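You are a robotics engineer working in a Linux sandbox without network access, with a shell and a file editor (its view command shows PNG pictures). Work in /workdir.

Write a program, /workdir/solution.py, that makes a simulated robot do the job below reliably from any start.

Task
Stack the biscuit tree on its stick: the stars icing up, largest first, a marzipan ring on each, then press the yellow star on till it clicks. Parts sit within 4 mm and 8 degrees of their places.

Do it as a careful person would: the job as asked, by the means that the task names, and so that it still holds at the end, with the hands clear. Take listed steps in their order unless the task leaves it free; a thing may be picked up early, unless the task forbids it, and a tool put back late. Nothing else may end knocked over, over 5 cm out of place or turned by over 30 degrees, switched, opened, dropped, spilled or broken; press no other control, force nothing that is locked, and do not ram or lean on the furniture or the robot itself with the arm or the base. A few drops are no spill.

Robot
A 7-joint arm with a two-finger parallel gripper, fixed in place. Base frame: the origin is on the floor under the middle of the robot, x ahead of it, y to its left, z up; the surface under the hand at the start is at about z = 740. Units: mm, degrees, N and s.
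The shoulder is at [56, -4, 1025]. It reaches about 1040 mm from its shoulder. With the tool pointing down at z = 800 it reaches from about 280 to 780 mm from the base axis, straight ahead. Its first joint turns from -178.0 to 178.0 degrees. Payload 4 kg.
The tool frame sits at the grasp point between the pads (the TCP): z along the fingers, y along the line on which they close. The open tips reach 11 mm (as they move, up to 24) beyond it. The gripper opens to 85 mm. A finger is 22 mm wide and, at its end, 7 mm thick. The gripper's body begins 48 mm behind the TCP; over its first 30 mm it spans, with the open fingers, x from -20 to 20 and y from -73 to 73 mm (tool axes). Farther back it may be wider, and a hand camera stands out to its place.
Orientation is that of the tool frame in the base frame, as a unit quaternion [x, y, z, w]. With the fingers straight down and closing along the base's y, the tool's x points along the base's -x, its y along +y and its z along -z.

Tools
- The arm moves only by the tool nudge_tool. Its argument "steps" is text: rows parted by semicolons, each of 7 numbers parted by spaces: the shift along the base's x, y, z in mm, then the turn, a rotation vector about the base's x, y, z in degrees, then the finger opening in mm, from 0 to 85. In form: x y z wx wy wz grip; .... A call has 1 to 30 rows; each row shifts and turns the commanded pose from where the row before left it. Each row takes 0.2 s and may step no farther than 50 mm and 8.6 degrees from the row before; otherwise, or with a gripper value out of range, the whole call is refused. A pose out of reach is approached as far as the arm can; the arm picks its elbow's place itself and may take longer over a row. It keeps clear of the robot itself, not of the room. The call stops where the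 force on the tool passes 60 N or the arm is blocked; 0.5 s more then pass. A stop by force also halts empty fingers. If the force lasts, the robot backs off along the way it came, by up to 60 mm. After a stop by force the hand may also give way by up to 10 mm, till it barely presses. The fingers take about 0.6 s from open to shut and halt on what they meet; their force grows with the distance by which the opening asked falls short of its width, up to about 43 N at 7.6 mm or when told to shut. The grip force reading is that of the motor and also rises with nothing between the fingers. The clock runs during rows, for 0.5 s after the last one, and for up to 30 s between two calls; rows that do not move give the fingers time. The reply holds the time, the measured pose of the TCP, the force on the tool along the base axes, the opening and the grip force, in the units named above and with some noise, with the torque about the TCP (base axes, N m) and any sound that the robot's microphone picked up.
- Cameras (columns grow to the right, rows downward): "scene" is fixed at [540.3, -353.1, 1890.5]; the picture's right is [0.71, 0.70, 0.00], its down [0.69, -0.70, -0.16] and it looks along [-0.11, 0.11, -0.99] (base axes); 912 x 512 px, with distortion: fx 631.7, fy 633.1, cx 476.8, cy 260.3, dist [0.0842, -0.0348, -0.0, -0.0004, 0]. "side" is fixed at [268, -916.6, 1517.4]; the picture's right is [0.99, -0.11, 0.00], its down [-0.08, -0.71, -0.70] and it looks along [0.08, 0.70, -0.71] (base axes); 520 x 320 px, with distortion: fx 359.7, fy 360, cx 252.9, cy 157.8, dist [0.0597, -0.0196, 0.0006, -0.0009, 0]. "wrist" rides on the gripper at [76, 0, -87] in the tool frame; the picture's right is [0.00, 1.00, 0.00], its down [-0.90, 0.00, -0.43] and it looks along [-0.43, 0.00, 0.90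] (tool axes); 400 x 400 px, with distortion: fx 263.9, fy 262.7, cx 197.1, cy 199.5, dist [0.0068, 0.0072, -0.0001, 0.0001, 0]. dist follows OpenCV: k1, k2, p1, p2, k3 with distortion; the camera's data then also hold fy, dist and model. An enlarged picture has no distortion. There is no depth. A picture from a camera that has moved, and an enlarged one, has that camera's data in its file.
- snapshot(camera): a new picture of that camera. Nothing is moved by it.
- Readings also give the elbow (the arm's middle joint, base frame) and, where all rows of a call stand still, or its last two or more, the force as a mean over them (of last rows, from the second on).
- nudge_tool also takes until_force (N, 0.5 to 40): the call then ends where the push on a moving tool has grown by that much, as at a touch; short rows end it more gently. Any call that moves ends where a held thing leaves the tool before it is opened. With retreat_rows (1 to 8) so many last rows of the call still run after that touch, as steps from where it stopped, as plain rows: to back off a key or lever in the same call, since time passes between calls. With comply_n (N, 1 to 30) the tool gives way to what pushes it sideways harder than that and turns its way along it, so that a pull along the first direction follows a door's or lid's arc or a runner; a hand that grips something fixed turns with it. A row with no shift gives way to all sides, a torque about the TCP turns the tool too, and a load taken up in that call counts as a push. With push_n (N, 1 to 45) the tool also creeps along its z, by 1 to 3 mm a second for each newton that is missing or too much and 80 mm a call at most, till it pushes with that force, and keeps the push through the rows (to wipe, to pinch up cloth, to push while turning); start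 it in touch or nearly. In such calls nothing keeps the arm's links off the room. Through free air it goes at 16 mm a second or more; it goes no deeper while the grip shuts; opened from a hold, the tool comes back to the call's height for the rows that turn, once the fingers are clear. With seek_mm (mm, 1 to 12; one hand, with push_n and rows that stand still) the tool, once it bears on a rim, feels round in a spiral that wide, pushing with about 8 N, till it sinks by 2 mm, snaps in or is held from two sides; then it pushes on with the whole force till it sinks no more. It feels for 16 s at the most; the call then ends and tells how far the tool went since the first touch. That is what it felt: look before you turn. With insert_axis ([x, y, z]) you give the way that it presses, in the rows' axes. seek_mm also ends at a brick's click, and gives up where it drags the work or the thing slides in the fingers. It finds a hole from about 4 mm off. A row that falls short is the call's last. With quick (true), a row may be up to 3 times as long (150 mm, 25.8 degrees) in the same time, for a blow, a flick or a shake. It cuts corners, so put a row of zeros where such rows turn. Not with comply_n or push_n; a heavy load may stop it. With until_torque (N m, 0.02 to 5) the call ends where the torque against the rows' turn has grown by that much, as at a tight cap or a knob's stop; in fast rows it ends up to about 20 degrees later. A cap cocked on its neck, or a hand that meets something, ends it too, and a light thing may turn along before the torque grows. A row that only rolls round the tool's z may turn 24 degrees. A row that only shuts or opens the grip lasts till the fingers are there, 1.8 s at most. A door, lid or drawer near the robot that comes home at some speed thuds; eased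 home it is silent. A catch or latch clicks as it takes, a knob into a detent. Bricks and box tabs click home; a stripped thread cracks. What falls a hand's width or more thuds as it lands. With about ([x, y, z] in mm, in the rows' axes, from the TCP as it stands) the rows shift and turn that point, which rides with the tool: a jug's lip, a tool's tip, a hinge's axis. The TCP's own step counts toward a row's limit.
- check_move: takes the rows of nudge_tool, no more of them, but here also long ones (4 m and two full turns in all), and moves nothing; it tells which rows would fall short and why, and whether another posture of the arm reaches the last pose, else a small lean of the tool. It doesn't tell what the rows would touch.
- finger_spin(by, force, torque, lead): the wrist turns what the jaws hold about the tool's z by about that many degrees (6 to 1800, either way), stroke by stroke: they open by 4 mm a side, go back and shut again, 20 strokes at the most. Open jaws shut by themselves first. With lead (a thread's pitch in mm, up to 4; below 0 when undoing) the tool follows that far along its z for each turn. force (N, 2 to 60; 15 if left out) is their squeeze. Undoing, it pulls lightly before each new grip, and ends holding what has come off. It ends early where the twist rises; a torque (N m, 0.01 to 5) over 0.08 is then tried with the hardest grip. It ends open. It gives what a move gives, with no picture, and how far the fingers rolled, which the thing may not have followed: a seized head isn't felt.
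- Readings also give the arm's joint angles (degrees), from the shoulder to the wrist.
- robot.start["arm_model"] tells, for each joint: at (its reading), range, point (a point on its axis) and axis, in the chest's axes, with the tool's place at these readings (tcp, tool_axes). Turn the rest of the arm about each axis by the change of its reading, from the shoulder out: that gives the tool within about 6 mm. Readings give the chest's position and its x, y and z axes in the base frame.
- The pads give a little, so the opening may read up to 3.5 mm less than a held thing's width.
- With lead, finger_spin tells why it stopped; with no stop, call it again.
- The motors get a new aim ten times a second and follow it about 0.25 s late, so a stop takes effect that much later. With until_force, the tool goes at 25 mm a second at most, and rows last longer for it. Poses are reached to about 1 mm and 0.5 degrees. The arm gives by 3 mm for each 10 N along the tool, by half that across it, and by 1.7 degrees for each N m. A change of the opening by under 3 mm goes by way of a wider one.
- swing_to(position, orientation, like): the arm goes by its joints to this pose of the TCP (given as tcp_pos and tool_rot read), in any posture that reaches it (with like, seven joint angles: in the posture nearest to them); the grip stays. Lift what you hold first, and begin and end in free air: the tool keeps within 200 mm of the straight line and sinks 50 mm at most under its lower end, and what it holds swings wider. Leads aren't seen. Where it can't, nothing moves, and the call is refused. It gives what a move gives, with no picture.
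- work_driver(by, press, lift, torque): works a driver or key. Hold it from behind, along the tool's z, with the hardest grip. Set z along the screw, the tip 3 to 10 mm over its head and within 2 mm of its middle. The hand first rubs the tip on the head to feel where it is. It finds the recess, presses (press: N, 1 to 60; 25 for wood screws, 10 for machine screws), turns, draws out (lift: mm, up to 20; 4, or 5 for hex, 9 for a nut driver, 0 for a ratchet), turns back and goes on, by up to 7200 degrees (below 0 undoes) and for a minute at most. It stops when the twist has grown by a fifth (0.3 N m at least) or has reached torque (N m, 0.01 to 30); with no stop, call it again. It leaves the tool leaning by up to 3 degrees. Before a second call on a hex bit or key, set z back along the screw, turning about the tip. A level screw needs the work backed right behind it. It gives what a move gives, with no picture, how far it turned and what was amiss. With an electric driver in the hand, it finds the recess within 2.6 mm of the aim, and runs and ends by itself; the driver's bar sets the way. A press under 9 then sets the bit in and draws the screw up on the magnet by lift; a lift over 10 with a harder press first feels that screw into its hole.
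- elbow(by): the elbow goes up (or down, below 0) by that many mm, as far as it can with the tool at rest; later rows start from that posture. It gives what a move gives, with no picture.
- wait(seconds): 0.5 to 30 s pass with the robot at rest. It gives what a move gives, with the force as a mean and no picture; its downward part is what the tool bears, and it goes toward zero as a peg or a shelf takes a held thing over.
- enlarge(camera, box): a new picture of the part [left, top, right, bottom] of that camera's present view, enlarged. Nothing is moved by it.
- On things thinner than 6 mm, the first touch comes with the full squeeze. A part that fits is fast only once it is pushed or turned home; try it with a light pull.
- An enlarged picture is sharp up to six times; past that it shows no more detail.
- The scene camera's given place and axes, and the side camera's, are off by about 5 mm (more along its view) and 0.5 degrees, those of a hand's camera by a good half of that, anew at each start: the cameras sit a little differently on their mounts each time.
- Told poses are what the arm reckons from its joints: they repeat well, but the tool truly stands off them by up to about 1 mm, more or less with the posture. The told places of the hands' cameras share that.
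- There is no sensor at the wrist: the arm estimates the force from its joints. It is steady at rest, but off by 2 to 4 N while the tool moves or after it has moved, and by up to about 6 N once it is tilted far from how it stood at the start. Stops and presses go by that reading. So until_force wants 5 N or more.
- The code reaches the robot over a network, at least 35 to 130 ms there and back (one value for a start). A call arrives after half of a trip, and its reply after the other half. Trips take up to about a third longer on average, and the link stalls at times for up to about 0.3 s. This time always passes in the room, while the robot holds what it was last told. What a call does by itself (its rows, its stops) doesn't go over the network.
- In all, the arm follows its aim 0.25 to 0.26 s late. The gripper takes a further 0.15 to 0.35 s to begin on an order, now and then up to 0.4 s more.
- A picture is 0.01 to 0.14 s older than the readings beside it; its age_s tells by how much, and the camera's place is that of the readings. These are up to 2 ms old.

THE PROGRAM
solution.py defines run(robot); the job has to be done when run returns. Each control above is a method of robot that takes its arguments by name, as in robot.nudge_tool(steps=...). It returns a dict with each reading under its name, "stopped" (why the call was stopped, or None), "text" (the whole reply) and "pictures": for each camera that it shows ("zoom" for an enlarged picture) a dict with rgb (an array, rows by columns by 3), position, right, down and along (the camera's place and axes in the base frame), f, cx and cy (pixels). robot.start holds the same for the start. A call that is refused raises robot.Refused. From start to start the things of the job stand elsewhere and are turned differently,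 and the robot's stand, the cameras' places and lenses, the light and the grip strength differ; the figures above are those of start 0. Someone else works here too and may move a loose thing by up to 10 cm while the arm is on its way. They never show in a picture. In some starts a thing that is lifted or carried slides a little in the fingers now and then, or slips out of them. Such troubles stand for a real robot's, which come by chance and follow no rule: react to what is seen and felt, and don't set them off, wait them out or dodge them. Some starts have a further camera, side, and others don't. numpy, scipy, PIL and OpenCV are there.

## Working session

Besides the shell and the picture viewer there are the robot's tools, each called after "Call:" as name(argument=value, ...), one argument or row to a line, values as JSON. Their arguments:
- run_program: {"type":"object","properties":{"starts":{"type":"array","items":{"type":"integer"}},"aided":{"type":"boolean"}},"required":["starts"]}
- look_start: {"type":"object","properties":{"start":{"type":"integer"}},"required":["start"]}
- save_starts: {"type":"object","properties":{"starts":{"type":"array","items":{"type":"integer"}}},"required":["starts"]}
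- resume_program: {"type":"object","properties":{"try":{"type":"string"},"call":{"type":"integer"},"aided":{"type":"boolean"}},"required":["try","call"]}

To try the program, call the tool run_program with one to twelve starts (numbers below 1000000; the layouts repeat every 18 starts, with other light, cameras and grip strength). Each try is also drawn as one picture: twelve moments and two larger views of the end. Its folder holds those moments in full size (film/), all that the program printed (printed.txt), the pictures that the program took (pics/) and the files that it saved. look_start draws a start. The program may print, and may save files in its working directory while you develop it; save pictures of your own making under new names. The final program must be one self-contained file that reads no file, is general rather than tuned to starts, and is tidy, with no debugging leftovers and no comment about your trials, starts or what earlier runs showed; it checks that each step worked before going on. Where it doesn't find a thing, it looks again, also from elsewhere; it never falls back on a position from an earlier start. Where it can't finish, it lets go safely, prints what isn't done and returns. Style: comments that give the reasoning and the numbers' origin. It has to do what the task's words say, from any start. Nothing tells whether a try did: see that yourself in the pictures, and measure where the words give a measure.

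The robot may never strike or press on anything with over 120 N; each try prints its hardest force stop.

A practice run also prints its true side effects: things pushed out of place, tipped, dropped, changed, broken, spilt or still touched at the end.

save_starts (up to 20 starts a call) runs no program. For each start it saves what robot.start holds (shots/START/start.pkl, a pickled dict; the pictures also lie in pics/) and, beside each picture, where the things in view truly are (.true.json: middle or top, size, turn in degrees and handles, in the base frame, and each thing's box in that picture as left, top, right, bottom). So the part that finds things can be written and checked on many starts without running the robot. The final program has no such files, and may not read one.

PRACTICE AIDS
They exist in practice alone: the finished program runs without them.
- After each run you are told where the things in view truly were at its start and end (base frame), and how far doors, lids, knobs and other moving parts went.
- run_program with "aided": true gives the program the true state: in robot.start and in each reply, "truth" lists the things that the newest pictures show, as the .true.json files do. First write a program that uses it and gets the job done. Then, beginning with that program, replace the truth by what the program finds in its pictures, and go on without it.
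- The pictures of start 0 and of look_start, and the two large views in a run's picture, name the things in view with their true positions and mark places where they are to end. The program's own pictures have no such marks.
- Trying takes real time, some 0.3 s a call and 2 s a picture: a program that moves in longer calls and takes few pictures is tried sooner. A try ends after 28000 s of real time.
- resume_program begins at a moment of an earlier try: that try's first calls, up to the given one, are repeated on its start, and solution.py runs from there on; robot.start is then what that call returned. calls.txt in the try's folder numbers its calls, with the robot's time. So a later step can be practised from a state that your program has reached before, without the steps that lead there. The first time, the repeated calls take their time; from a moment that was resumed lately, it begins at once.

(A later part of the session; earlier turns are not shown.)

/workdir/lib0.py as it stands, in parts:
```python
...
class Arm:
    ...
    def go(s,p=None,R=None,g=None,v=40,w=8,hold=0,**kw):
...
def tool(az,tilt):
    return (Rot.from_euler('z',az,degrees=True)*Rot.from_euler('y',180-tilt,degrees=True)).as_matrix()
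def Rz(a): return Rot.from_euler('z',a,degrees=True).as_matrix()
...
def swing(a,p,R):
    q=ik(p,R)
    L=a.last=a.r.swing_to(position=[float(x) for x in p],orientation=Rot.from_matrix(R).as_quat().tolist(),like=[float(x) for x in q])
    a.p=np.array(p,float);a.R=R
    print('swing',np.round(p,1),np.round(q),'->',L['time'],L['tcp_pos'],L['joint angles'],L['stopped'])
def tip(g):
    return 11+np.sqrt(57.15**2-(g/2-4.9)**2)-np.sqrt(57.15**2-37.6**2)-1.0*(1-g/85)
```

```bash
cd /workdir/runs/004_start0; cut -c1-330 printed.txt | sed -n '9,54p' | sed 's/  */ /g'
```

```text
swing [ 572.9 -439.7 984. ] [-41. 36. 0. 73. 0. 46. -0.] -> 37.9 [573.1, -440.1, 984.0] [-40.4, 36.0, 0.6, 72.6, -0.7, 46.4, 0.8] None
swing [ 566.5 -466.1 1000. ] [ -53. 48. 0. 47. -24. 76. -109.] -> 44.3 [566.2, -466.5, 999.6] [-52.6, 48.1, 0.7, 46.6, -24.1, 76.3, -108.9] None
go [ 566.5 -466.1 800.6] 58 -> 46.0 [566.7, -466.0, 800.2] [ 0.02 -0.02 0.24] [-2.1, 1.4, -1.5] 58.0 0.1 None [-53. 58. -1. 63. -28. 52. -96.] []
go [ 566.5 -466.1 765.6] 58 -> 47.4 [566.9, -466.5, 765.1] [ 0.02 -0.02 0.24] [-1.1, 1.0, 1.1] 58.0 0.0 None [-54. 62. -2. 64. -29. 49. -95.] []
go [ 566.2 -465.7 766.1] 58 -> 48.2 [566.6, -466.3, 765.4] [-0.1 0.08 0.22] [0.5, -0.2, 0.1] 58.0 0.0 None [-54. 61. -2. 64. -29. 48. -94.] []
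go [ 566.1 -465.5 766.3] 58 -> 48.9 [566.5, -466.3, 765.7] [-0.19 0.07 0.08] [0.8, -0.3, -0.3] 58.0 0.1 None [-54. 61. -3. 64. -28. 48. -95.] []
go [ 566.1 -465.5 766.3] 46 -> 50.0 [565.7, -465.4, 765.3] [-0.19 0.07 0.08] [-1.3, 1.0, 0.6] 46.4 1.3 None [-54. 61. -3. 64. -28. 48. -95.] ['mean force: [-0.2, 0.88, 0.51]']
go [ 566.1 -465.5 766.3] 43 -> 51.4 [566.1, -465.7, 766.8] [-0.2 -0.04 0.19] [-1.1, 1.7, 3.3] 45.1 6.4 None [-54. 61. -3. 64. -28. 48. -95.] ['mean force: [-1.22, 1.51, 1.48]']
go [ 566.1 -465.5 766.3] 42 -> 52.4 [566.0, -465.7, 766.8] [-0.19 -0.16 0.19] [-1.2, 1.6, 3.9] 45.1 11.7 None [-54. 61. -3. 64. -28. 48. -95.] ['mean force: [-1.2, 1.61, 3.77]']
go [ 566.1 -465.5 766.3] 41 -> 53.6 [566.0, -465.7, 766.8] [-0.19 -0.16 0.19] [-1.2, 1.5, 3.8] 45.1 15.7 None [-54. 61. -3. 64. -28. 48. -95.] ['mean force: [-1.21, 1.56, 3.81]']
go [ 566.5 -466.1 825.6] 41 -> 55.1 [567.1, -465.8, 807.5] [-0.31 -0.31 0.28] [0.2, 1.4, 1.1] 40.0 0.1 stopped in row 4: the held thing left the tool; the commanded pose is now the measured one [-54. 58. -2. 63. -28. 52. -97.] ['stopped in row 4: the held thing left the tool; the commanded pose is now the measured one']
go [ 566.5 -466.1 980. ] 41 -> 56.5 [566.0, -465.1, 962.0] [-0.21 0.07 0.19] [0.6, 3.3, -0.7] 40.0 0.1 None [ -52. 48. 2. 52. -26. 70. -106.] []
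go [ 552.7 -178.6 960.6] 41 -> 58.9 [552.1, -178.3, 943.2] [-0.3 -0.45 -0.13] [-0.6, 2.9, 2.2] 40.0 0.0 None [ -32. 24. -2. 103. -28. 38. -115.] []
go [ 552.7 -178.6 932.6] 41 -> 61.1 [552.9, -178.0, 914.4] [-0.19 -0.43 -0.1 ] [0.1, 2.8, 2.7] 40.0 0.1 None [ -34. 26. -4. 105. -29. 33. -113.] []
go [ 552.7 -178.6 786.6] 41 -> 67.4 [552.7, -178.3, 785.1] [-0.19 -0.43 -0.1 ] [0.4, 3.3, 2.1] 40.0 0.2 stopped in row 15: the force on the tool changed by as much as was asked; the commanded pose now lies on the row's line, as far along as the tool got [-41. 42. -16. 111. -38. 12. -98.] ["stopped in row 15: the force on the 
go [ 552.7 -178.3 785.1] 56 -> 68.7 [552.8, -178.1, 785.1] [-0.23 -0.33 0.01] [0.4, 3.0, -0.2] 55.9 0.1 None [-41. 42. -16. 111. -38. 12. -98.] ['mean force: [0.48, 3.01, 0.03]']
go [ 532.3 -183.8 830.4] 56 -> 69.6 [531.4, -183.7, 830.0] [-0.21 -0.44 0.01] [-1.0, 3.0, 0.3] 55.9 0.1 None [-41. 35. -12. 113. -37. 18. -99.] []
go [ 532.3 -183.8 1000. ] 56 -> 71.3 [531.5, -183.7, 999.8] [-0.3 -0.45 -0.13] [-1.5, 1.2, -2.1] 55.9 0.0 None [ -32. 18. 1. 100. -26. 47. -118.] []
swing [ 546.3 -119.6 975. ] [-14. 29. 0. 81. -0. 70. -0.] -> 78.0 [546.2, -120.0, 975.3] [-14.3, 29.2, -0.4, 80.8, 0.1, 70.0, 0.0] None
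swing [ 472.4 -96.1 1000. ] [ 14. 16. 0. 109. 44. 62. 67.] -> 82.2 [472.0, -95.8, 1000.3] [11.2, 16.3, -2.6, 109.5, 44.8, 62.0, 66.5] None
go [472.4 -96.1 801.6] 38 -> 83.8 [472.5, -95.7, 800.9] [-0.13 0.13 -0.1 ] [0.6, 1.3, -1.2] 37.9 0.0 None [ 19. 41. 7. 121. 66. 37. 32.] []
go [472.4 -96.1 766.6] 38 -> 85.2 [472.6, -96.1, 766.4] [0.04 0.05 0.11] [1.0, 0.5, -0.2] 37.9 0.0 None [ 20. 46. 9. 121. 71. 33. 24.] []
go [472.3 -96.2 766.9] 38 -> 86.0 [472.5, -96.2, 766.7] [ 0.11 0.09 -0.07] [1.0, 0.5, -0.2] 38.4 0.0 None [ 20. 46. 9. 121. 71. 33. 24.] []
go [472.2 -96.1 766.8] 38 -> 86.8 [472.6, -96.2, 766.7] [ 0.11 0.09 -0.07] [1.2, 0.7, -0.1] 38.4 0.0 None [ 20. 46. 9. 121. 71. 33. 24.] []
go [472.2 -96.1 766.8] 24 -> 87.8 [472.5, -96.2, 766.6] [ 0.11 0.09 -0.07] [1.4, 0.9, 0.1] 24.0 0.1 None [ 20. 46. 9. 121. 71. 33. 24.] ['mean force: [1.24, 0.85, 0.04]']
go [472.2 -96.1 766.8] 23 -> 89.0 [472.5, -96.2, 766.6] [ 0.11 0.09 -0.07] [1.3, 1.0, 0.2] 23.6 0.6 None [ 20. 46. 9. 121. 71. 33. 24.] ['mean force: [1.27, 0.99, 0.1]']
go [472.2 -96.1 766.8] 22 -> 90.8 [472.6, -96.1, 766.6] [ 0.11 0.09 -0.07] [1.1, 0.8, 0.1] 23.2 3.7 None [ 20. 46. 9. 121. 71. 33. 24.] ['mean force: [1.13, 0.83, 0.12]']
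go [472.2 -96.1 766.8] 21 -> 91.8 [472.6, -96.1, 766.6] [ 0.11 0.09 -0.07] [1.1, 0.6, 0.1] 22.8 6.4 None [ 20. 46. 9. 121. 71. 33. 24.] ['mean force: [1.17, 0.65, 0.04]']
go [472.2 -96.1 766.8] 0 -> 93.5 [472.6, -96.1, 766.8] [ 0.04 -0. -0.04] [1.0, 0.1, 0.1] 17.6 32.6 None [ 20. 46. 9. 121. 71. 33. 24.] ['mean force: [1.01, 0.26, 0.2]']
go [472.4 -96.1 826.6] 0 -> 95.0 [472.5, -96.8, 826.9] [ 0.04 -0. -0.04] [2.1, 0.9, -0.6] 17.6 32.9 None [ 17. 37. 5. 120. 62. 40. 37.] []
go [472.4 -96.1 980. ] 0 -> 96.4 [472.5, -96.5, 979.5] [ 0.11 0.09 -0.07] [1.9, 0.8, -0.9] 17.6 33.3 None [ 12. 18. -1. 111. 46. 59. 64.] []
go [ 577.5 -166. 961.6] 0 -> 97.7 [577.9, -166.2, 960.5] [-0.09 0.28 -0.01] [1.9, 2.1, 0.1] 17.6 33.5 None [ -2. 24. -0. 107. 54. 38. 86.] []
go [ 577.5 -166. 932.6] 0 -> 99.7 [577.7, -166.0, 951.4] [-0.17 0.03 -0.13] [1.8, -0.1, 1.1] 17.2 31.3 stopped in row 6: the force on the tool changed by as much as was asked; the commanded pose now lies on the row's line, as far along as the tool got [ -1. 25. 1. 108. 56. 37. 84.] ["stopped in row 6: the force on the t
go [ 577.5 -166. 797.6] 0 -> 100.9 [577.6, -166.2, 951.3] [-0.24 -0.34 -0.09] [2.2, 0.2, 0.3] 17.2 31.1 stopped in row 2: the force on the tool changed by as much as was asked; the commanded pose now lies on the row's line, as far along as the tool got [ -1. 25. 1. 108. 56. 36. 83.] ["stopped in row 2: the force on the t
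go [ 577.6 -166.2 951.3] 36 -> 102.2 [577.5, -166.0, 951.1] [ 0.09 0.06 -0.03] [2.5, 0.3, 0.2] 36.0 0.0 None [ -1. 25. 0. 108. 55. 37. 84.] ['mean force: [2.7, 0.22, 0.23]']
go [ 559.9 -141. 990.7] 36 -> 103.2 [559.8, -140.1, 990.9] [ 0.14 -0.08 0.02] [2.3, 2.1, 0.3] 36.0 0.1 None [ 0. 19. -2. 107. 51. 43. 87.] []
go [ 559.9 -141. 1000. ] 36 -> 104.0 [560.5, -141.0, 1000.1] [ 0.11 0.01 -0.17] [1.6, 1.5, -0.3] 36.0 0.0 None [ -0. 19. -3. 106. 50. 44. 89.] []
swing [ 623.3 -253.7 1002. ] [-24. 28. 0. 84. 0. 43. -0.] -> 109.2 [623.2, -253.2, 1002.0] [-23.1, 27.6, 1.9, 83.8, -1.3, 43.8, 1.2] None
swing [ 647. -270.9 1000. ] [-32. 51. 0. 37. -15. 92. -90.] -> 114.6 [647.4, -271.0, 1000.1] [-31.4, 51.6, 1.7, 36.0, -16.2, 92.9, -89.2] None
go [ 647. -270.9 834.4] 30 -> 116.2 [647.4, -270.9, 835.2] [-0.03 0.19 0.09] [0.3, 3.1, 0.9] 30.0 0.0 None [-32. 57. -1. 55. -16. 69. -83.] []
go [ 647. -270.9 784.4] 30 -> 117.8 [647.3, -270.8, 784.2] [-0.03 0.19 0.09] [-1.1, 2.6, 1.3] 30.0 0.1 None [-32. 61. -1. 58. -16. 63. -82.] []
go [ 647. -270.9 784.4] 0 -> 119.0 [647.3, -270.8, 784.4] [-0.03 0.19 0.09] [-0.9, 2.6, 1.7] 9.2 43.0 None [-32. 60. -1. 58. -16. 63. -82.] ['mean force: [-1.01, 2.89, 1.56]']
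go [ 647. -270.9 1000. ] 0 -> 121.0 [646.2, -271.3, 1000.0] [-0.06 0.05 -0.03] [-1.7, 2.0, 0.5] 9.2 43.2 None [-32. 51. 2. 37. -16. 92. -89.] []
go [ 575.6 -173. 979.4] 0 -> 122.6 [575.1, -173.6, 980.6] [-0.25 -0.33 -0.06] [0.9, -0.2, 3.5] 9.2 42.9 None [ -19. 27. 8. 86. -17. 58. -126.] []
go [ 575.6 -173. 975.4] 0 -> 123.6 [575.3, -172.2, 976.3] [-0.17 -0.2 0.07] [1.0, 1.4, 1.0] 9.2 42.9 None [ -19. 27. 8. 86. -17. 57. -126.] []
go [ 575.6 -173. 971.4] 0 -> 124.6 [575.9, -172.8, 972.1] [-0.08 -0.07 0.09] [1.3, 1.8, 1.6] 9.2 43.2 None [ -19. 28. 8. 86. -17. 57. -125.] []
```

```bash
cd /workdir; cat > mont.py <<'EOF'
import sys,cv2,numpy as np
def mont(ims,cols,size,out='/workdir/v/a.jpg',names=None):
    a=[]
    for i,im in enumerate(ims):
        h,w=im.shape[:2]
        if w>h: im=im[:,(w-h)//2:(w-h)//2+h]
        im=cv2.resize(im,(size,size),interpolation=cv2.INTER_AREA if size<h else cv2.INTER_LINEAR)
        if names: cv2.putText(im,names[i][-34:],(3,14),0,.45,(0,255,255),1)
        a.append(im)
    while len(a)%cols: a.append(a[0]*0)
    cv2.imwrite(out,np.vstack([np.hstack(a[i:i+cols]) for i in range(0,len(a),cols)]),[1,92])
if __name__=='__main__':
    d,cols,size=sys.argv[1],int(sys.argv[2]),int(sys.argv[3]); n=sys.argv[4:]
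    mont([cv2.imread(f'{d}/{x}.png') for x in n],cols,size,names=n)
EOF
python3 mont.py runs/004_start0 5 400 board fr tip3 cal3 star_lookz star_pre star_shut star_held ring_lookz ring_pre ring_at ring_held ring_over ring_overs ring_in sugar_lookz sugar_pre sugar_over sugar_end end_side
```

```text
(no output)
```

View /workdir/v/a.jpg

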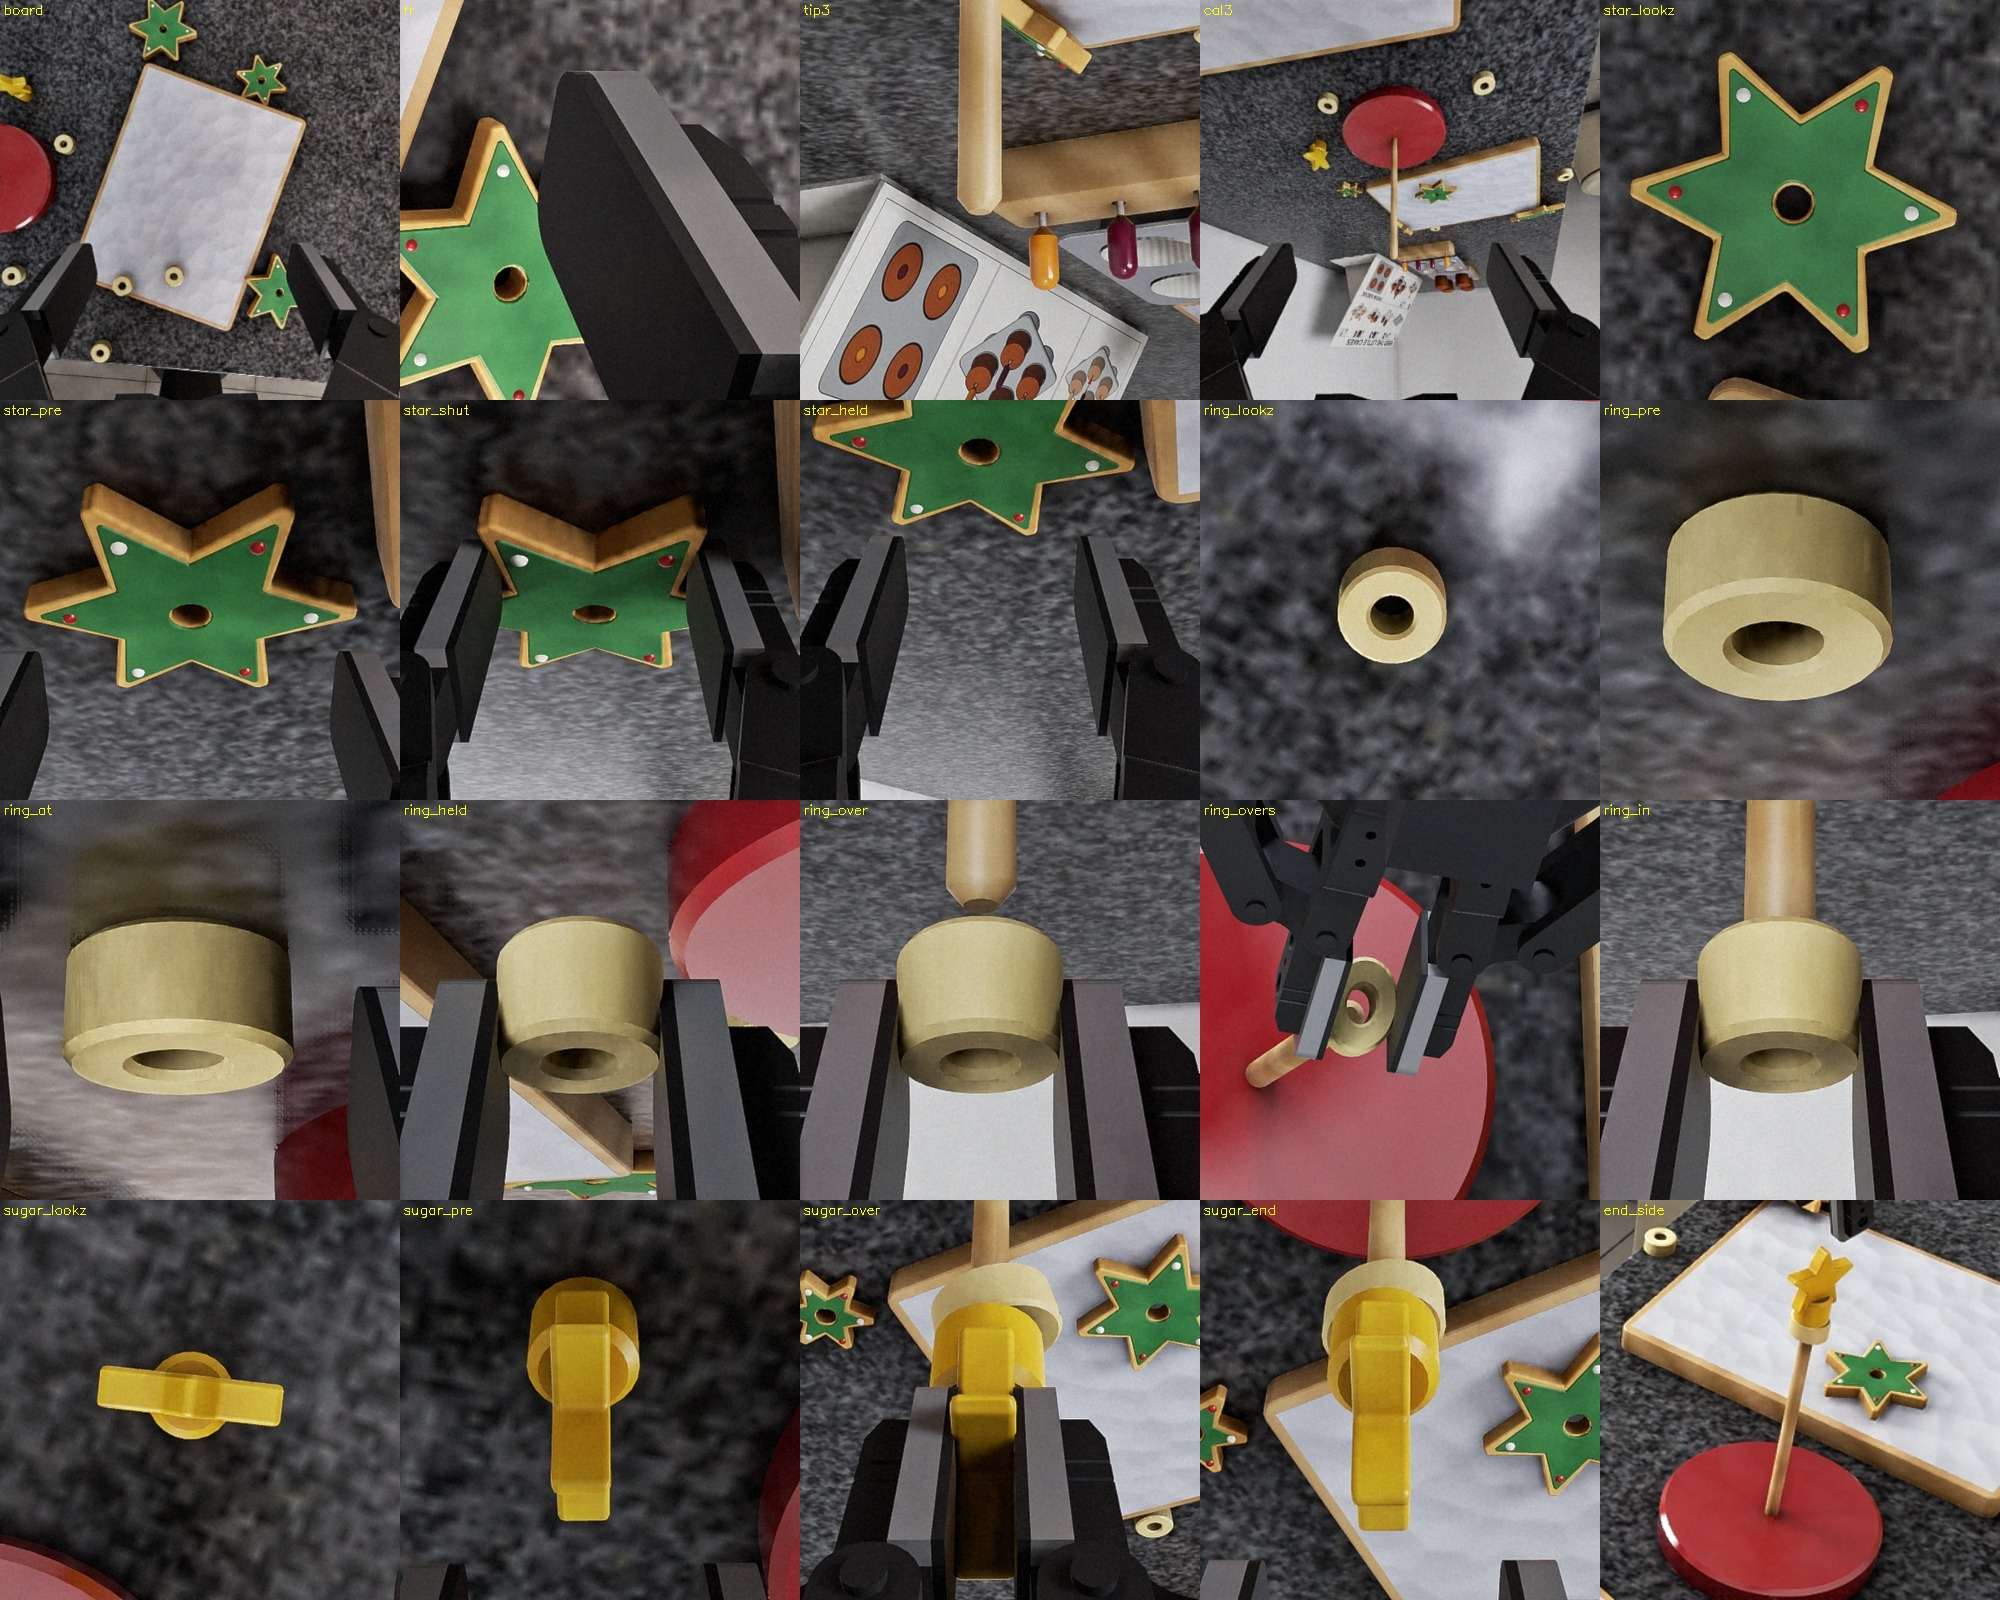

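```bash
cd /workdir; cat > t2.py <<'EOF'
from lib0 import *
log=dict(pickle.load(open('runs/004_start0/log.pkl','rb')))
c=log['star_lookz']['pictures']['zoom']
im=cv2.GaussianBlur(c['rgb'].astype('f4'),(0,0),0.7)
def back(c,uv,z):
    d=c['along']+np.outer((uv[:,0]-c['cx'])/c['f'],c['right'])+np.outer((uv[:,1]-c['cy'])/c['f'],c['down'])
    return c['position']+d*((z-c['position'][2])/d[:,2])[:,None]
for nm,m in (('green',im[...,1]>im[...,0]+5),('all',(np.maximum(im[...,0],im[...,1])-im[...,2])>25)):
    m=m&(im.max(2)>50)
    cs,_=cv2.findContours(m.astype('u1'),cv2.RETR_CCOMP,1); cs=sorted(cs,key=cv2.contourArea)[::-1]
    P=back(c,cs[0][:,0].astype(float),750)[:,:2]; M=cv2.moments(P.astype('f4')); o=np.array([M['m10'],M['m01']])/M['m00']
    z=(P-o)@[1,1j]; yaw=np.angle((z**6).sum())/6; z=z*np.exp(-1j*yaw); z=abs(z)*np.exp(1j*abs((np.angle(z)+np.pi/6)%(np.pi/3)-np.pi/6))
    print(nm,o,np.degrees(yaw),abs(z).max(),abs(z).min())
    s=(z.real>23)&(z.real<36); print(np.polyfit(z.real[s],z.imag[s],1))
    print([(x,round(z.imag[abs(z.real-x)<.25].mean(),2)) for x in range(19,45) if (abs(z.real-x)<.25).any()])
    for k in cs[1:4]:
        H=back(c,k[:,0].astype(float),750)[:,:2]; print('  hole',np.linalg.norm(H.mean(0)-o),np.linalg.norm(H-H.mean(0),axis=1).mean())
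print(c['f'],c['position'])
EOF
python3 t2.py
cat lib0.py > solution.py; cat >> solution.py <<'EOF'
def run(robot):
    import io,contextlib
    a=Arm(robot); out=[]
    def find(size,r=None):
        r=r or robot.snapshot(camera='wrist')
        return [t for t in r['truth'] if t['size'][0]==size][0]
    cur={s:find(s,robot.start) for s in (108,98,88,58)}
    def test(size,azwant,kind,t,off,w,short):
        T=cur[size]; P=np.array(T['centre']); az=azwant+(T['yaw']+(30 if kind in('two','tips') else 0)-azwant+30)%60-30
        R=tool(az,t); p=P-Rz(az)@[off,0,4.0]-R@[11,0,tip(w)]
        if np.linalg.norm(a.p[:2]-p[:2])>90 or Rot.from_matrix(R@a.R.T).magnitude()>1:
            a.go([*a.p[:2],1000]); swing(a,[p[0],p[1],1000],R)
        a.go(p+[0,0,30],R,g=min(85,w+12)); a.go(p,v=10)
        a.go(g=w-3); L=a.last; w0=L['grip_width']
        if L['grasp_force']<2: a.go(g=w-6); w0=a.last['grip_width']
        if a.last['grasp_force']<2: a.go(g=w-9); w0=a.last['grip_width']
        a.go(g=w0-short); L=a.last
        a.go(p+[0,0,25],v=8)
        st=a.last['stopped']
        if st: a.p=np.array(a.last['tcp_pos'])
        t1=find(size)
        if not st:
            a.go(a.p+[0,0,40]); a.go(a.p-[0,0,40]); robot.wait(seconds=10)
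        t2=find(size)
        a.go(p+[0,0,1],v=8); a.go(g=min(85,w+12)); a.p=np.array(a.last['tcp_pos']); a.go(p+[0,0,40])
        cur[size]=find(size)
        out.append((size,kind,t,off,w,short,'grip',L['grip_width'],L['grasp_force'],st and st[:40],'tilt',t1['tilt'],t2['tilt'],(np.array(t2['centre'])-P).tolist()))
    with contextlib.redirect_stdout(io.StringIO()):
      try:
        test(98,-23,'two',25,41,52,2)
        test(98,-23,'two',25,41,52,4)
        test(98,-23,'two',20,44,52,3)
        test(98,-23,'two',20,48,52,3)
        test(98,-23,'two',35,41,52,3)
        test(98,-23,'two',25,38,52,3)
        test(98,-10,'notch',38,2,62,3)
        test(98,-10,'notch',38,2,62,5)
        test(98,-10,'notch',0,11,66,3)
        test(108,30,'two',20,48,57,3)
        test(108,30,'two',20,48,57,5)
        test(58,50,'two',25,25,32,3)
        test(58,50,'tips',35,0,58,3)
        test(108,30,'two',20,48,57,12)
      except Exception as e: out.append(repr(e))
    for o in out: print(*o)
EOF
```

```text
green [ 597.08442116 -456.79374801] -15.506660532980424 39.75270120607618 21.318737890700728
[-0.4604564  18.95374675]
[(19, np.float64(10.23)), (20, np.float64(9.73)), (21, np.float64(9.25)), (22, np.float64(8.8)), (23, np.float64(8.36)), (24, np.float64(7.92)), (25, np.float64(7.4)), (26, np.float64(6.96)), (27, np.float64(6.52)), (28, np.float64(6.07)), (29, np.float64(5.6)), (30, np.float64(5.12)), (31, np.float64(4.68)), (32, np.float64(4.25)), (33, np.float64(3.75)), (34, np.float64(3.28)), (35, np.float64(2.85)), (36, np.float64(2.34)), (37, np.float64(1.9)), (38, np.float64(1.42)), (39, np.float64(0.98)), (40, np.float64(0.26))]
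  hole 0.021548734375494375 5.837805523054671
  hole 32.188736540529206 2.2225859041607055
  hole 32.111135261220966 2.1944610431160387
all [ 597.14492194 -456.88536931] -15.52699483137618 44.746998885457224 23.96606151683422
[-0.40523881 20.20025123]
[(21, np.float64(11.93)), (22, np.float64(11.3)), (23, np.float64(10.88)), (24, np.float64(10.46)), (25, np.float64(10.06)), (26, np.float64(9.65)), (27, np.float64(9.26)), (28, np.float64(8.88)), (29, np.float64(8.44)), (30, np.float64(8.04)), (31, np.float64(7.66)), (32, np.float64(7.23)), (33, np.float64(6.86)), (34, np.float64(6.41)), (35, np.float64(6.0)), (36, np.float64(5.58)), (37, np.float64(5.22)), (38, np.float64(4.83)), (39, np.float64(4.4)), (40, np.float64(4.01)), (41, np.float64(3.6)), (42, np.float64(3.19)), (43, np.float64(2.77)), (44, np.float64(1.96))]
  hole 52.69951167102161 7.145895715964119
  hole 0.061587488253113484 4.746976206627828
  hole 32.25082012522883 2.176795931404453
1272.2 [ 598.3 -460.5 1094.6]
```

Call:
run_program(
  starts=[12],
  aided=true,
)

```text
start 12: the program ran to its end; ended at 302 s after 198 calls; force stops 0; side effects: tree star0 broken; picture: runs/005_start12/film.png
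truly, at the start (base frame, mm): tree stand middle [542.0, -258.0, 834.0], turned -134.0 degrees; star biscuit middle [677.0, -348.0, 745.0], turned -129.0 degrees; marzipan ring middle [682.0, -127.0, 764.0], turned 129.0 degrees; star biscuit middle [314.0, -405.0, 763.0], turned -113.0 degrees; marzipan ring middle [355.0, -154.0, 746.0], turned 75.0 degrees; star biscuit middle [516.0, -503.0, 745.0], turned -94.0 degrees; marzipan ring middle [647.0, 119.0, 746.0], turned 82.0 degrees; star biscuit middle [752.0, -202.0, 763.0], turned -93.0 degrees; marzipan ring middle [561.0, -113.0, 746.0], turned -12.0 degrees; star biscuit middle [377.0, -553.0, 763.0], turned 67.0 degrees; marzipan ring middle [253.0, -258.0, 746.0], turned -167.0 degrees; star biscuit middle [748.0, 92.0, 745.0], turned 131.0 degrees; marzipan ring middle [486.0, -102.0, 746.0], turned -48.0 degrees; star biscuit middle [846.0, 13.0, 745.0], turned -76.0 degrees; marzipan ring middle [177.0, -330.0, 746.0], turned 164.0 degrees; sugar star middle [500.0, -141.0, 763.0], turned 52.0 degrees
truly, at the end (base frame, mm): tree stand middle [542.0, -258.0, 834.0], turned -134.0 degrees; star biscuit middle [-4029.0, 8062.0, -59995.0], turned -123.0 degrees; marzipan ring middle [682.0, -127.0, 764.0], turned 129.0 degrees; star biscuit middle [286.0, -397.0, 763.0], turned -105.0 degrees; marzipan ring middle [355.0, -154.0, 746.0], turned 75.0 degrees; star biscuit middle [516.0, -503.0, 745.0], turned -94.0 degrees; marzipan ring middle [647.0, 119.0, 746.0], turned 82.0 degrees; star biscuit middle [752.0, -202.0, 763.0], turned -92.0 degrees; marzipan ring middle [561.0, -113.0, 746.0], turned -12.0 degrees; star biscuit middle [377.0, -553.0, 763.0], turned 67.0 degrees; marzipan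 ring middle [253.0, -258.0, 746.0], turned -167.0 degrees; star biscuit middle [748.0, 93.0, 745.0], turned 133.0 degrees; marzipan ring middle [486.0, -102.0, 746.0], turned -48.0 degrees; star biscuit middle [846.0, 13.0, 745.0], turned -76.0 degrees; marzipan ring middle [177.0, -330.0, 746.0], turned 164.0 degrees; sugar star middle [500.0, -141.0, 763.0], turned 52.0 degrees
98 two 25 41 52 2 grip 52.5 4.7 None tilt 17 18 [-5.0, -1.0, 14.0]
98 two 25 41 52 4 grip 52.5 9.3 None tilt 17 17 [-5.0, -3.0, 13.0]
98 two 20 44 52 3 grip 52.5 9.6 None tilt 17 17 [0.0, 5.0, 13.0]
98 two 20 48 52 3 grip 52.5 9.3 None tilt 17 20 [-6.0, 4.0, 15.0]
98 two 35 41 52 3 grip 52.5 8.6 None tilt 17 17 [-3.0, 6.0, 13.0]
98 two 25 38 52 3 grip 52.5 8.4 None tilt 18 0 [-22.0, 6.0, 0.0]
98 notch 38 2 62 3 grip 60.0 6.7 stopped in row 4: the held thing left th tilt 0 0 [-1.0, 0.0, 0.0]
98 notch 38 2 62 5 grip 61.5 12.2 stopped in row 4: the held thing left th tilt 0 0 [-2.0, 0.0, 0.0]
98 notch 0 11 66 3 grip 68.4 10.3 None tilt 0 0 [0.0, -1.0, 22.0]
108 two 20 48 57 3 grip 57.3 8.4 None tilt 15 17 [-6.0, 1.0, 14.0]
108 two 20 48 57 5 grip 57.3 15.0 None tilt 16 18 [-6.0, -4.0, 14.0]
58 two 25 25 32 3 grip 32.4 8.8 None tilt 0 0 [0.0, 1.0, 25.0]
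58 tips 35 0 58 3 grip 57.9 5.9 None tilt 0 0 [1.0, 0.0, 26.0]
108 two 20 48 57 12 grip 44.7 0.2 None tilt 0 0 [-4694.0, 8411.0, -60740.0]
```

```bash
cd /workdir; cat lib0.py > solution.py; cat >> solution.py <<'EOF'
def run(robot):
    import io,contextlib
    a=Arm(robot); out=[]
    def find(size,r=None):
        r=r or robot.snapshot(camera='wrist')
        return [t for t in r['truth'] if t['size'][0]==size][0]
    cur={s:find(s,robot.start) for s in (108,98,88,58)}
    def test(size,azwant,kind,t,off,w,short,dl=0):
        T=cur[size]; P=np.array(T['centre']); az=azwant+(T['yaw']+(30 if kind in('two','tips') else 0)-azwant+30)%60-30
        R=tool(az+dl,t); p=P-Rz(az)@[off,0,4.0]-R@[11,0,tip(w)]
        if kind=='two':
            p=P-Rz(az)@[size*.433-1,0,4.0]-Rz(az+dl)@[off,0,0]-R@[11,0,tip(w)]
        if np.linalg.norm(a.p[:2]-p[:2])>90 or Rot.from_matrix(R@a.R.T).magnitude()>1:
            a.go([*a.p[:2],1000]); swing(a,[p[0],p[1],1000],R)
        a.go(p+[0,0,30],R,g=min(85,w+12)); a.go(p,v=10)
        a.go(g=w-3); L=a.last; w0=L['grip_width']
        if L['grasp_force']<2: a.go(g=w-6); w0=a.last['grip_width']
        if a.last['grasp_force']<2: a.go(g=w-9); w0=a.last['grip_width']
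        a.go(g=w0-short,hold=10); L=a.last
        a.go(p+[0,0,25],v=8)
        st=a.last['stopped']
        if st: a.p=np.array(a.last['tcp_pos'])
        t1=find(size)
        if not st and t1['tilt']<12:
            a.go(a.p+[0,0,40]); a.go(a.p-[0,0,40]); robot.wait(seconds=10)
        t2=find(size)
        a.go(p+[0,0,1],v=8); a.go(g=min(85,w+12)); a.p=np.array(a.last['tcp_pos']); a.go(p+[0,0,40])
        cur[size]=find(size)
        out.append((size,kind,t,off,w,short,dl,'grip',L['grip_width'],L['grasp_force'],st and st[:40],'tilt',t1['tilt'],t2['tilt'],(np.array(t2['centre'])-P).tolist(),t2['yaw']-T['yaw']))
    with contextlib.redirect_stdout(io.StringIO()):
      try:
        for dl in (5,7,8,9,11,15,20): test(98,-23,'two',18,4,52,4.5,dl)
        test(98,-23,'two',18,0,52,4.5,8)
        test(98,-10,'notch',10,10,68,3)
        test(98,-10,'notch',15,10,68,3)
        test(98,-10,'notch',20,9,68,3)
        test(98,-10,'notch',24,8,67,3)
        test(98,-10,'notch',28,6,66,3)
        for dl in (7,8,9,11): test(108,30,'two',15,4,57,5,dl)
        test(108,30,'notch',18,9,73,3)
        test(108,30,'notch',22,9,73,4)
      except Exception as e: out.append(repr(e))
    for o in out: print(*o)
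EOF
```

```text
(no output)
```

Call:
run_program(
  starts=[12],
  aided=true,
)

```text
start 12: the program ran to its end; ended at 391 s after 255 calls; force stops 0; side effects: none; picture: runs/006_start12/film.png
truly, at the start (base frame, mm): tree stand middle [542.0, -258.0, 834.0], turned -134.0 degrees; star biscuit middle [677.0, -348.0, 745.0], turned -129.0 degrees; marzipan ring middle [682.0, -127.0, 764.0], turned 129.0 degrees; star biscuit middle [314.0, -405.0, 763.0], turned -113.0 degrees; marzipan ring middle [355.0, -154.0, 746.0], turned 75.0 degrees; star biscuit middle [516.0, -503.0, 745.0], turned -94.0 degrees; marzipan ring middle [647.0, 119.0, 746.0], turned 82.0 degrees; star biscuit middle [752.0, -202.0, 763.0], turned -93.0 degrees; marzipan ring middle [561.0, -113.0, 746.0], turned -12.0 degrees; star biscuit middle [377.0, -553.0, 763.0], turned 67.0 degrees; marzipan ring middle [253.0, -258.0, 746.0], turned -167.0 degrees; star biscuit middle [748.0, 92.0, 745.0], turned 131.0 degrees; marzipan ring middle [486.0, -102.0, 746.0], turned -48.0 degrees; star biscuit middle [846.0, 13.0, 745.0], turned -76.0 degrees; marzipan ring middle [177.0, -330.0, 746.0], turned 164.0 degrees; sugar star middle [500.0, -141.0, 763.0], turned 52.0 degrees
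truly, at the end (base frame, mm): tree stand middle [542.0, -258.0, 834.0], turned -134.0 degrees; star biscuit middle [676.0, -349.0, 745.0], turned -121.0 degrees; marzipan ring middle [682.0, -127.0, 764.0], turned 129.0 degrees; star biscuit middle [318.0, -392.0, 763.0], turned -89.0 degrees; marzipan ring middle [355.0, -154.0, 746.0], turned 75.0 degrees; star biscuit middle [516.0, -503.0, 745.0], turned -94.0 degrees; marzipan ring middle [647.0, 119.0, 746.0], turned 82.0 degrees; star biscuit middle [752.0, -202.0, 763.0], turned -93.0 degrees; marzipan ring middle [561.0, -113.0, 746.0], turned -12.0 degrees; star biscuit middle [377.0, -552.0, 763.0], turned 67.0 degrees; marzipan ring middle [253.0, -258.0, 746.0], turned -167.0 degrees; star biscuit middle [748.0, 92.0, 745.0], turned 131.0 degrees; marzipan ring middle [486.0, -102.0, 746.0], turned -48.0 degrees; star biscuit middle [846.0, 13.0, 745.0], turned -76.0 degrees; marzipan ring middle [177.0, -330.0, 746.0], turned 164.0 degrees; sugar star middle [500.0, -141.0, 763.0], turned 52.0 degrees
98 two 18 4 52 4.5 5 grip 51.9 15.8 None tilt 4 5 [-1.0, -1.0, 21.0] -1.0
98 two 18 4 52 4.5 7 grip 51.9 14.5 None tilt 0 0 [0.0, 0.0, 25.0] 0.0
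98 two 18 4 52 4.5 8 grip 51.9 11.8 None tilt 0 0 [0.0, 0.0, 25.0] 0.0
98 two 18 4 52 4.5 9 grip 51.9 15.0 None tilt 0 0 [1.0, 0.0, 25.0] 1.0
98 two 18 4 52 4.5 11 grip 51.9 14.4 None tilt 0 0 [2.0, 3.0, 25.0] 4.0
98 two 18 4 52 4.5 15 grip 51.9 14.8 None tilt 0 0 [3.0, 4.0, 25.0] 7.0
98 two 18 4 52 4.5 20 grip 51.9 14.9 None tilt 0 0 [8.0, 9.0, 25.0] 12.0
98 two 18 0 52 4.5 8 grip 51.9 14.7 None tilt 0 0 [0.0, 0.0, 25.0] 1.0
98 notch 10 10 68 3 0 grip 68.7 10.0 None tilt 1 1 [0.0, 0.0, 24.0] 0.0
98 notch 15 10 68 3 0 grip 69.3 7.7 None tilt 5 5 [0.0, 0.0, 24.0] 0.0
98 notch 20 9 68 3 0 grip 69.3 9.3 stopped in row 4: the held thing left th tilt 0 0 [-1.0, 1.0, 0.0] 0.0
98 notch 24 8 67 3 0 grip 63.6 4.5 stopped in row 4: the held thing left th tilt 0 0 [-4.0, 2.0, 0.0] 0.0
98 notch 28 6 66 3 0 grip 63.9 6.6 stopped in row 4: the held thing left th tilt 0 0 [-3.0, 1.0, 0.0] 0.0
108 two 15 4 57 5 7 grip 57.3 15.1 None tilt 0 0 [0.0, 1.0, 25.0] 0.0
108 two 15 4 57 5 8 grip 57.3 14.9 None tilt 0 0 [1.0, 0.0, 25.0] 0.0
108 two 15 4 57 5 9 grip 57.3 15.0 None tilt 0 0 [1.0, 2.0, 25.0] 2.0
108 two 15 4 57 5 11 grip 57.3 14.8 None tilt 0 0 [0.0, 4.0, 24.0] 5.0
108 notch 18 9 73 3 0 grip 69.3 3.9 stopped in row 4: the held thing left th tilt 0 0 [-2.0, -3.0, 0.0] 0.0
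108 notch 22 9 73 4 0 grip 74.4 11.0 stopped in row 4: the held thing left th tilt 0 0 [-2.0, -1.0, 0.0] 0.0
```

```bash
cd /workdir
cat > t3.py <<'EOF'
from lib0 import *
from mont import mont
np.set_printoptions(precision=2,suppress=True,linewidth=200)
ims=[]
for s in range(0,18,2):
    d=pickle.load(open(f'shots/{s}/start.pkl','rb')); c=d['pictures']['wrist']
    R=Rot.from_quat(d['tool_rot']).as_matrix(); M=np.array([c['right'],c['down'],c['along']]).T
    print(s,R.T@(c['position']-d['tcp_pos']),Rot.from_matrix(R.T@M).as_euler('zyx',degrees=True),c['f'],c['fy'],c['cx'],c['cy'],c['dist']*100)
    ims.append(c['rgb'][:,:,::-1])
log=pickle.load(open('runs/004_start0/log.pkl','rb'))
for n,r in log[::5]:
    if 'last' not in r: continue
    c=list(r['pictures'].values())[0]; d=r['last']
    R=Rot.from_quat(d['tool_rot']).as_matrix(); M=np.array([c['right'],c['down'],c['along']]).T
    print(n,R.T@(c['position']-d['tcp_pos']),Rot.from_matrix(R.T@M).as_euler('zyx',degrees=True))
mont(ims[1:],4,400)
EOF
python3 t3.py
```

```text
0 [ 75.73   0.5  -86.25] [ 89.94 -25.45  -0.04] 263.9 262.7 197.1 199.5 [ 0.68  0.72 -0.01  0.01  0.  ]
2 [ 76.8  -0.5 -86.4] [ 90.09 -25.59   0.13] 263.9 262.7 197.1 199.5 [ 0.68  0.72 -0.01  0.01  0.  ]
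4 [ 77.1    0.35 -85.9 ] [ 89.76 -25.36  -0.19] 263.9 262.7 197.1 199.5 [ 0.68  0.72 -0.01  0.01  0.  ]
6 [ 75.8    0.25 -86.6 ] [ 89.93 -25.43  -0.09] 263.9 262.7 197.1 199.5 [ 0.68  0.72 -0.01  0.01  0.  ]
8 [ 77.    0.2 -86.2] [ 89.94 -25.48  -0.18] 263.9 262.7 197.1 199.5 [ 0.68  0.72 -0.01  0.01  0.  ]
10 [ 76.8   0.7 -86.5] [ 89.9  -25.55  -0.06] 263.9 262.7 197.1 199.5 [ 0.68  0.72 -0.01  0.01  0.  ]
12 [ 75.97  -0.2  -85.95] [ 90.03 -25.55  -0.11] 263.9 262.7 197.1 199.5 [ 0.68  0.72 -0.01  0.01  0.  ]
14 [ 76.53   0.63 -86.15] [ 90.08 -25.46   0.01] 263.9 262.7 197.1 199.5 [ 0.68  0.72 -0.01  0.01  0.  ]
16 [ 76.    0.4 -86.1] [ 89.83 -25.59   0.06] 263.9 262.7 197.1 199.5 [ 0.68  0.72 -0.01  0.01  0.  ]
board [ 76.43  -0.82 -86.32] [ 89.87 -25.47  -0.12]
cal1 [ 76.68  -0.16 -86.08] [ 90.03 -25.48   0.07]
tip3 [ 76.05   0.13 -85.96] [ 90.01 -25.5   -0.1 ]
star_look [ 76.24  -0.47 -86.46] [ 90.01 -25.57   0.05]
star_held [ 74.34  -1.   -88.85] [ 89.99 -25.53   0.21]
star_down [ 75.66   0.26 -86.24] [ 89.98 -25.45  -0.04]
ring_pre [ 76.35   0.53 -86.52] [ 89.97 -25.42  -0.07]
ring_overw [ 76.65   0.34 -86.82] [ 90.05 -25.52  -0.1 ]
ring_after [ 76.78   0.76 -86.22] [ 90.02 -25.51   0.06]
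sugar_over [ 75.69   0.18 -86.11] [ 90.02 -25.47   0.06]
```

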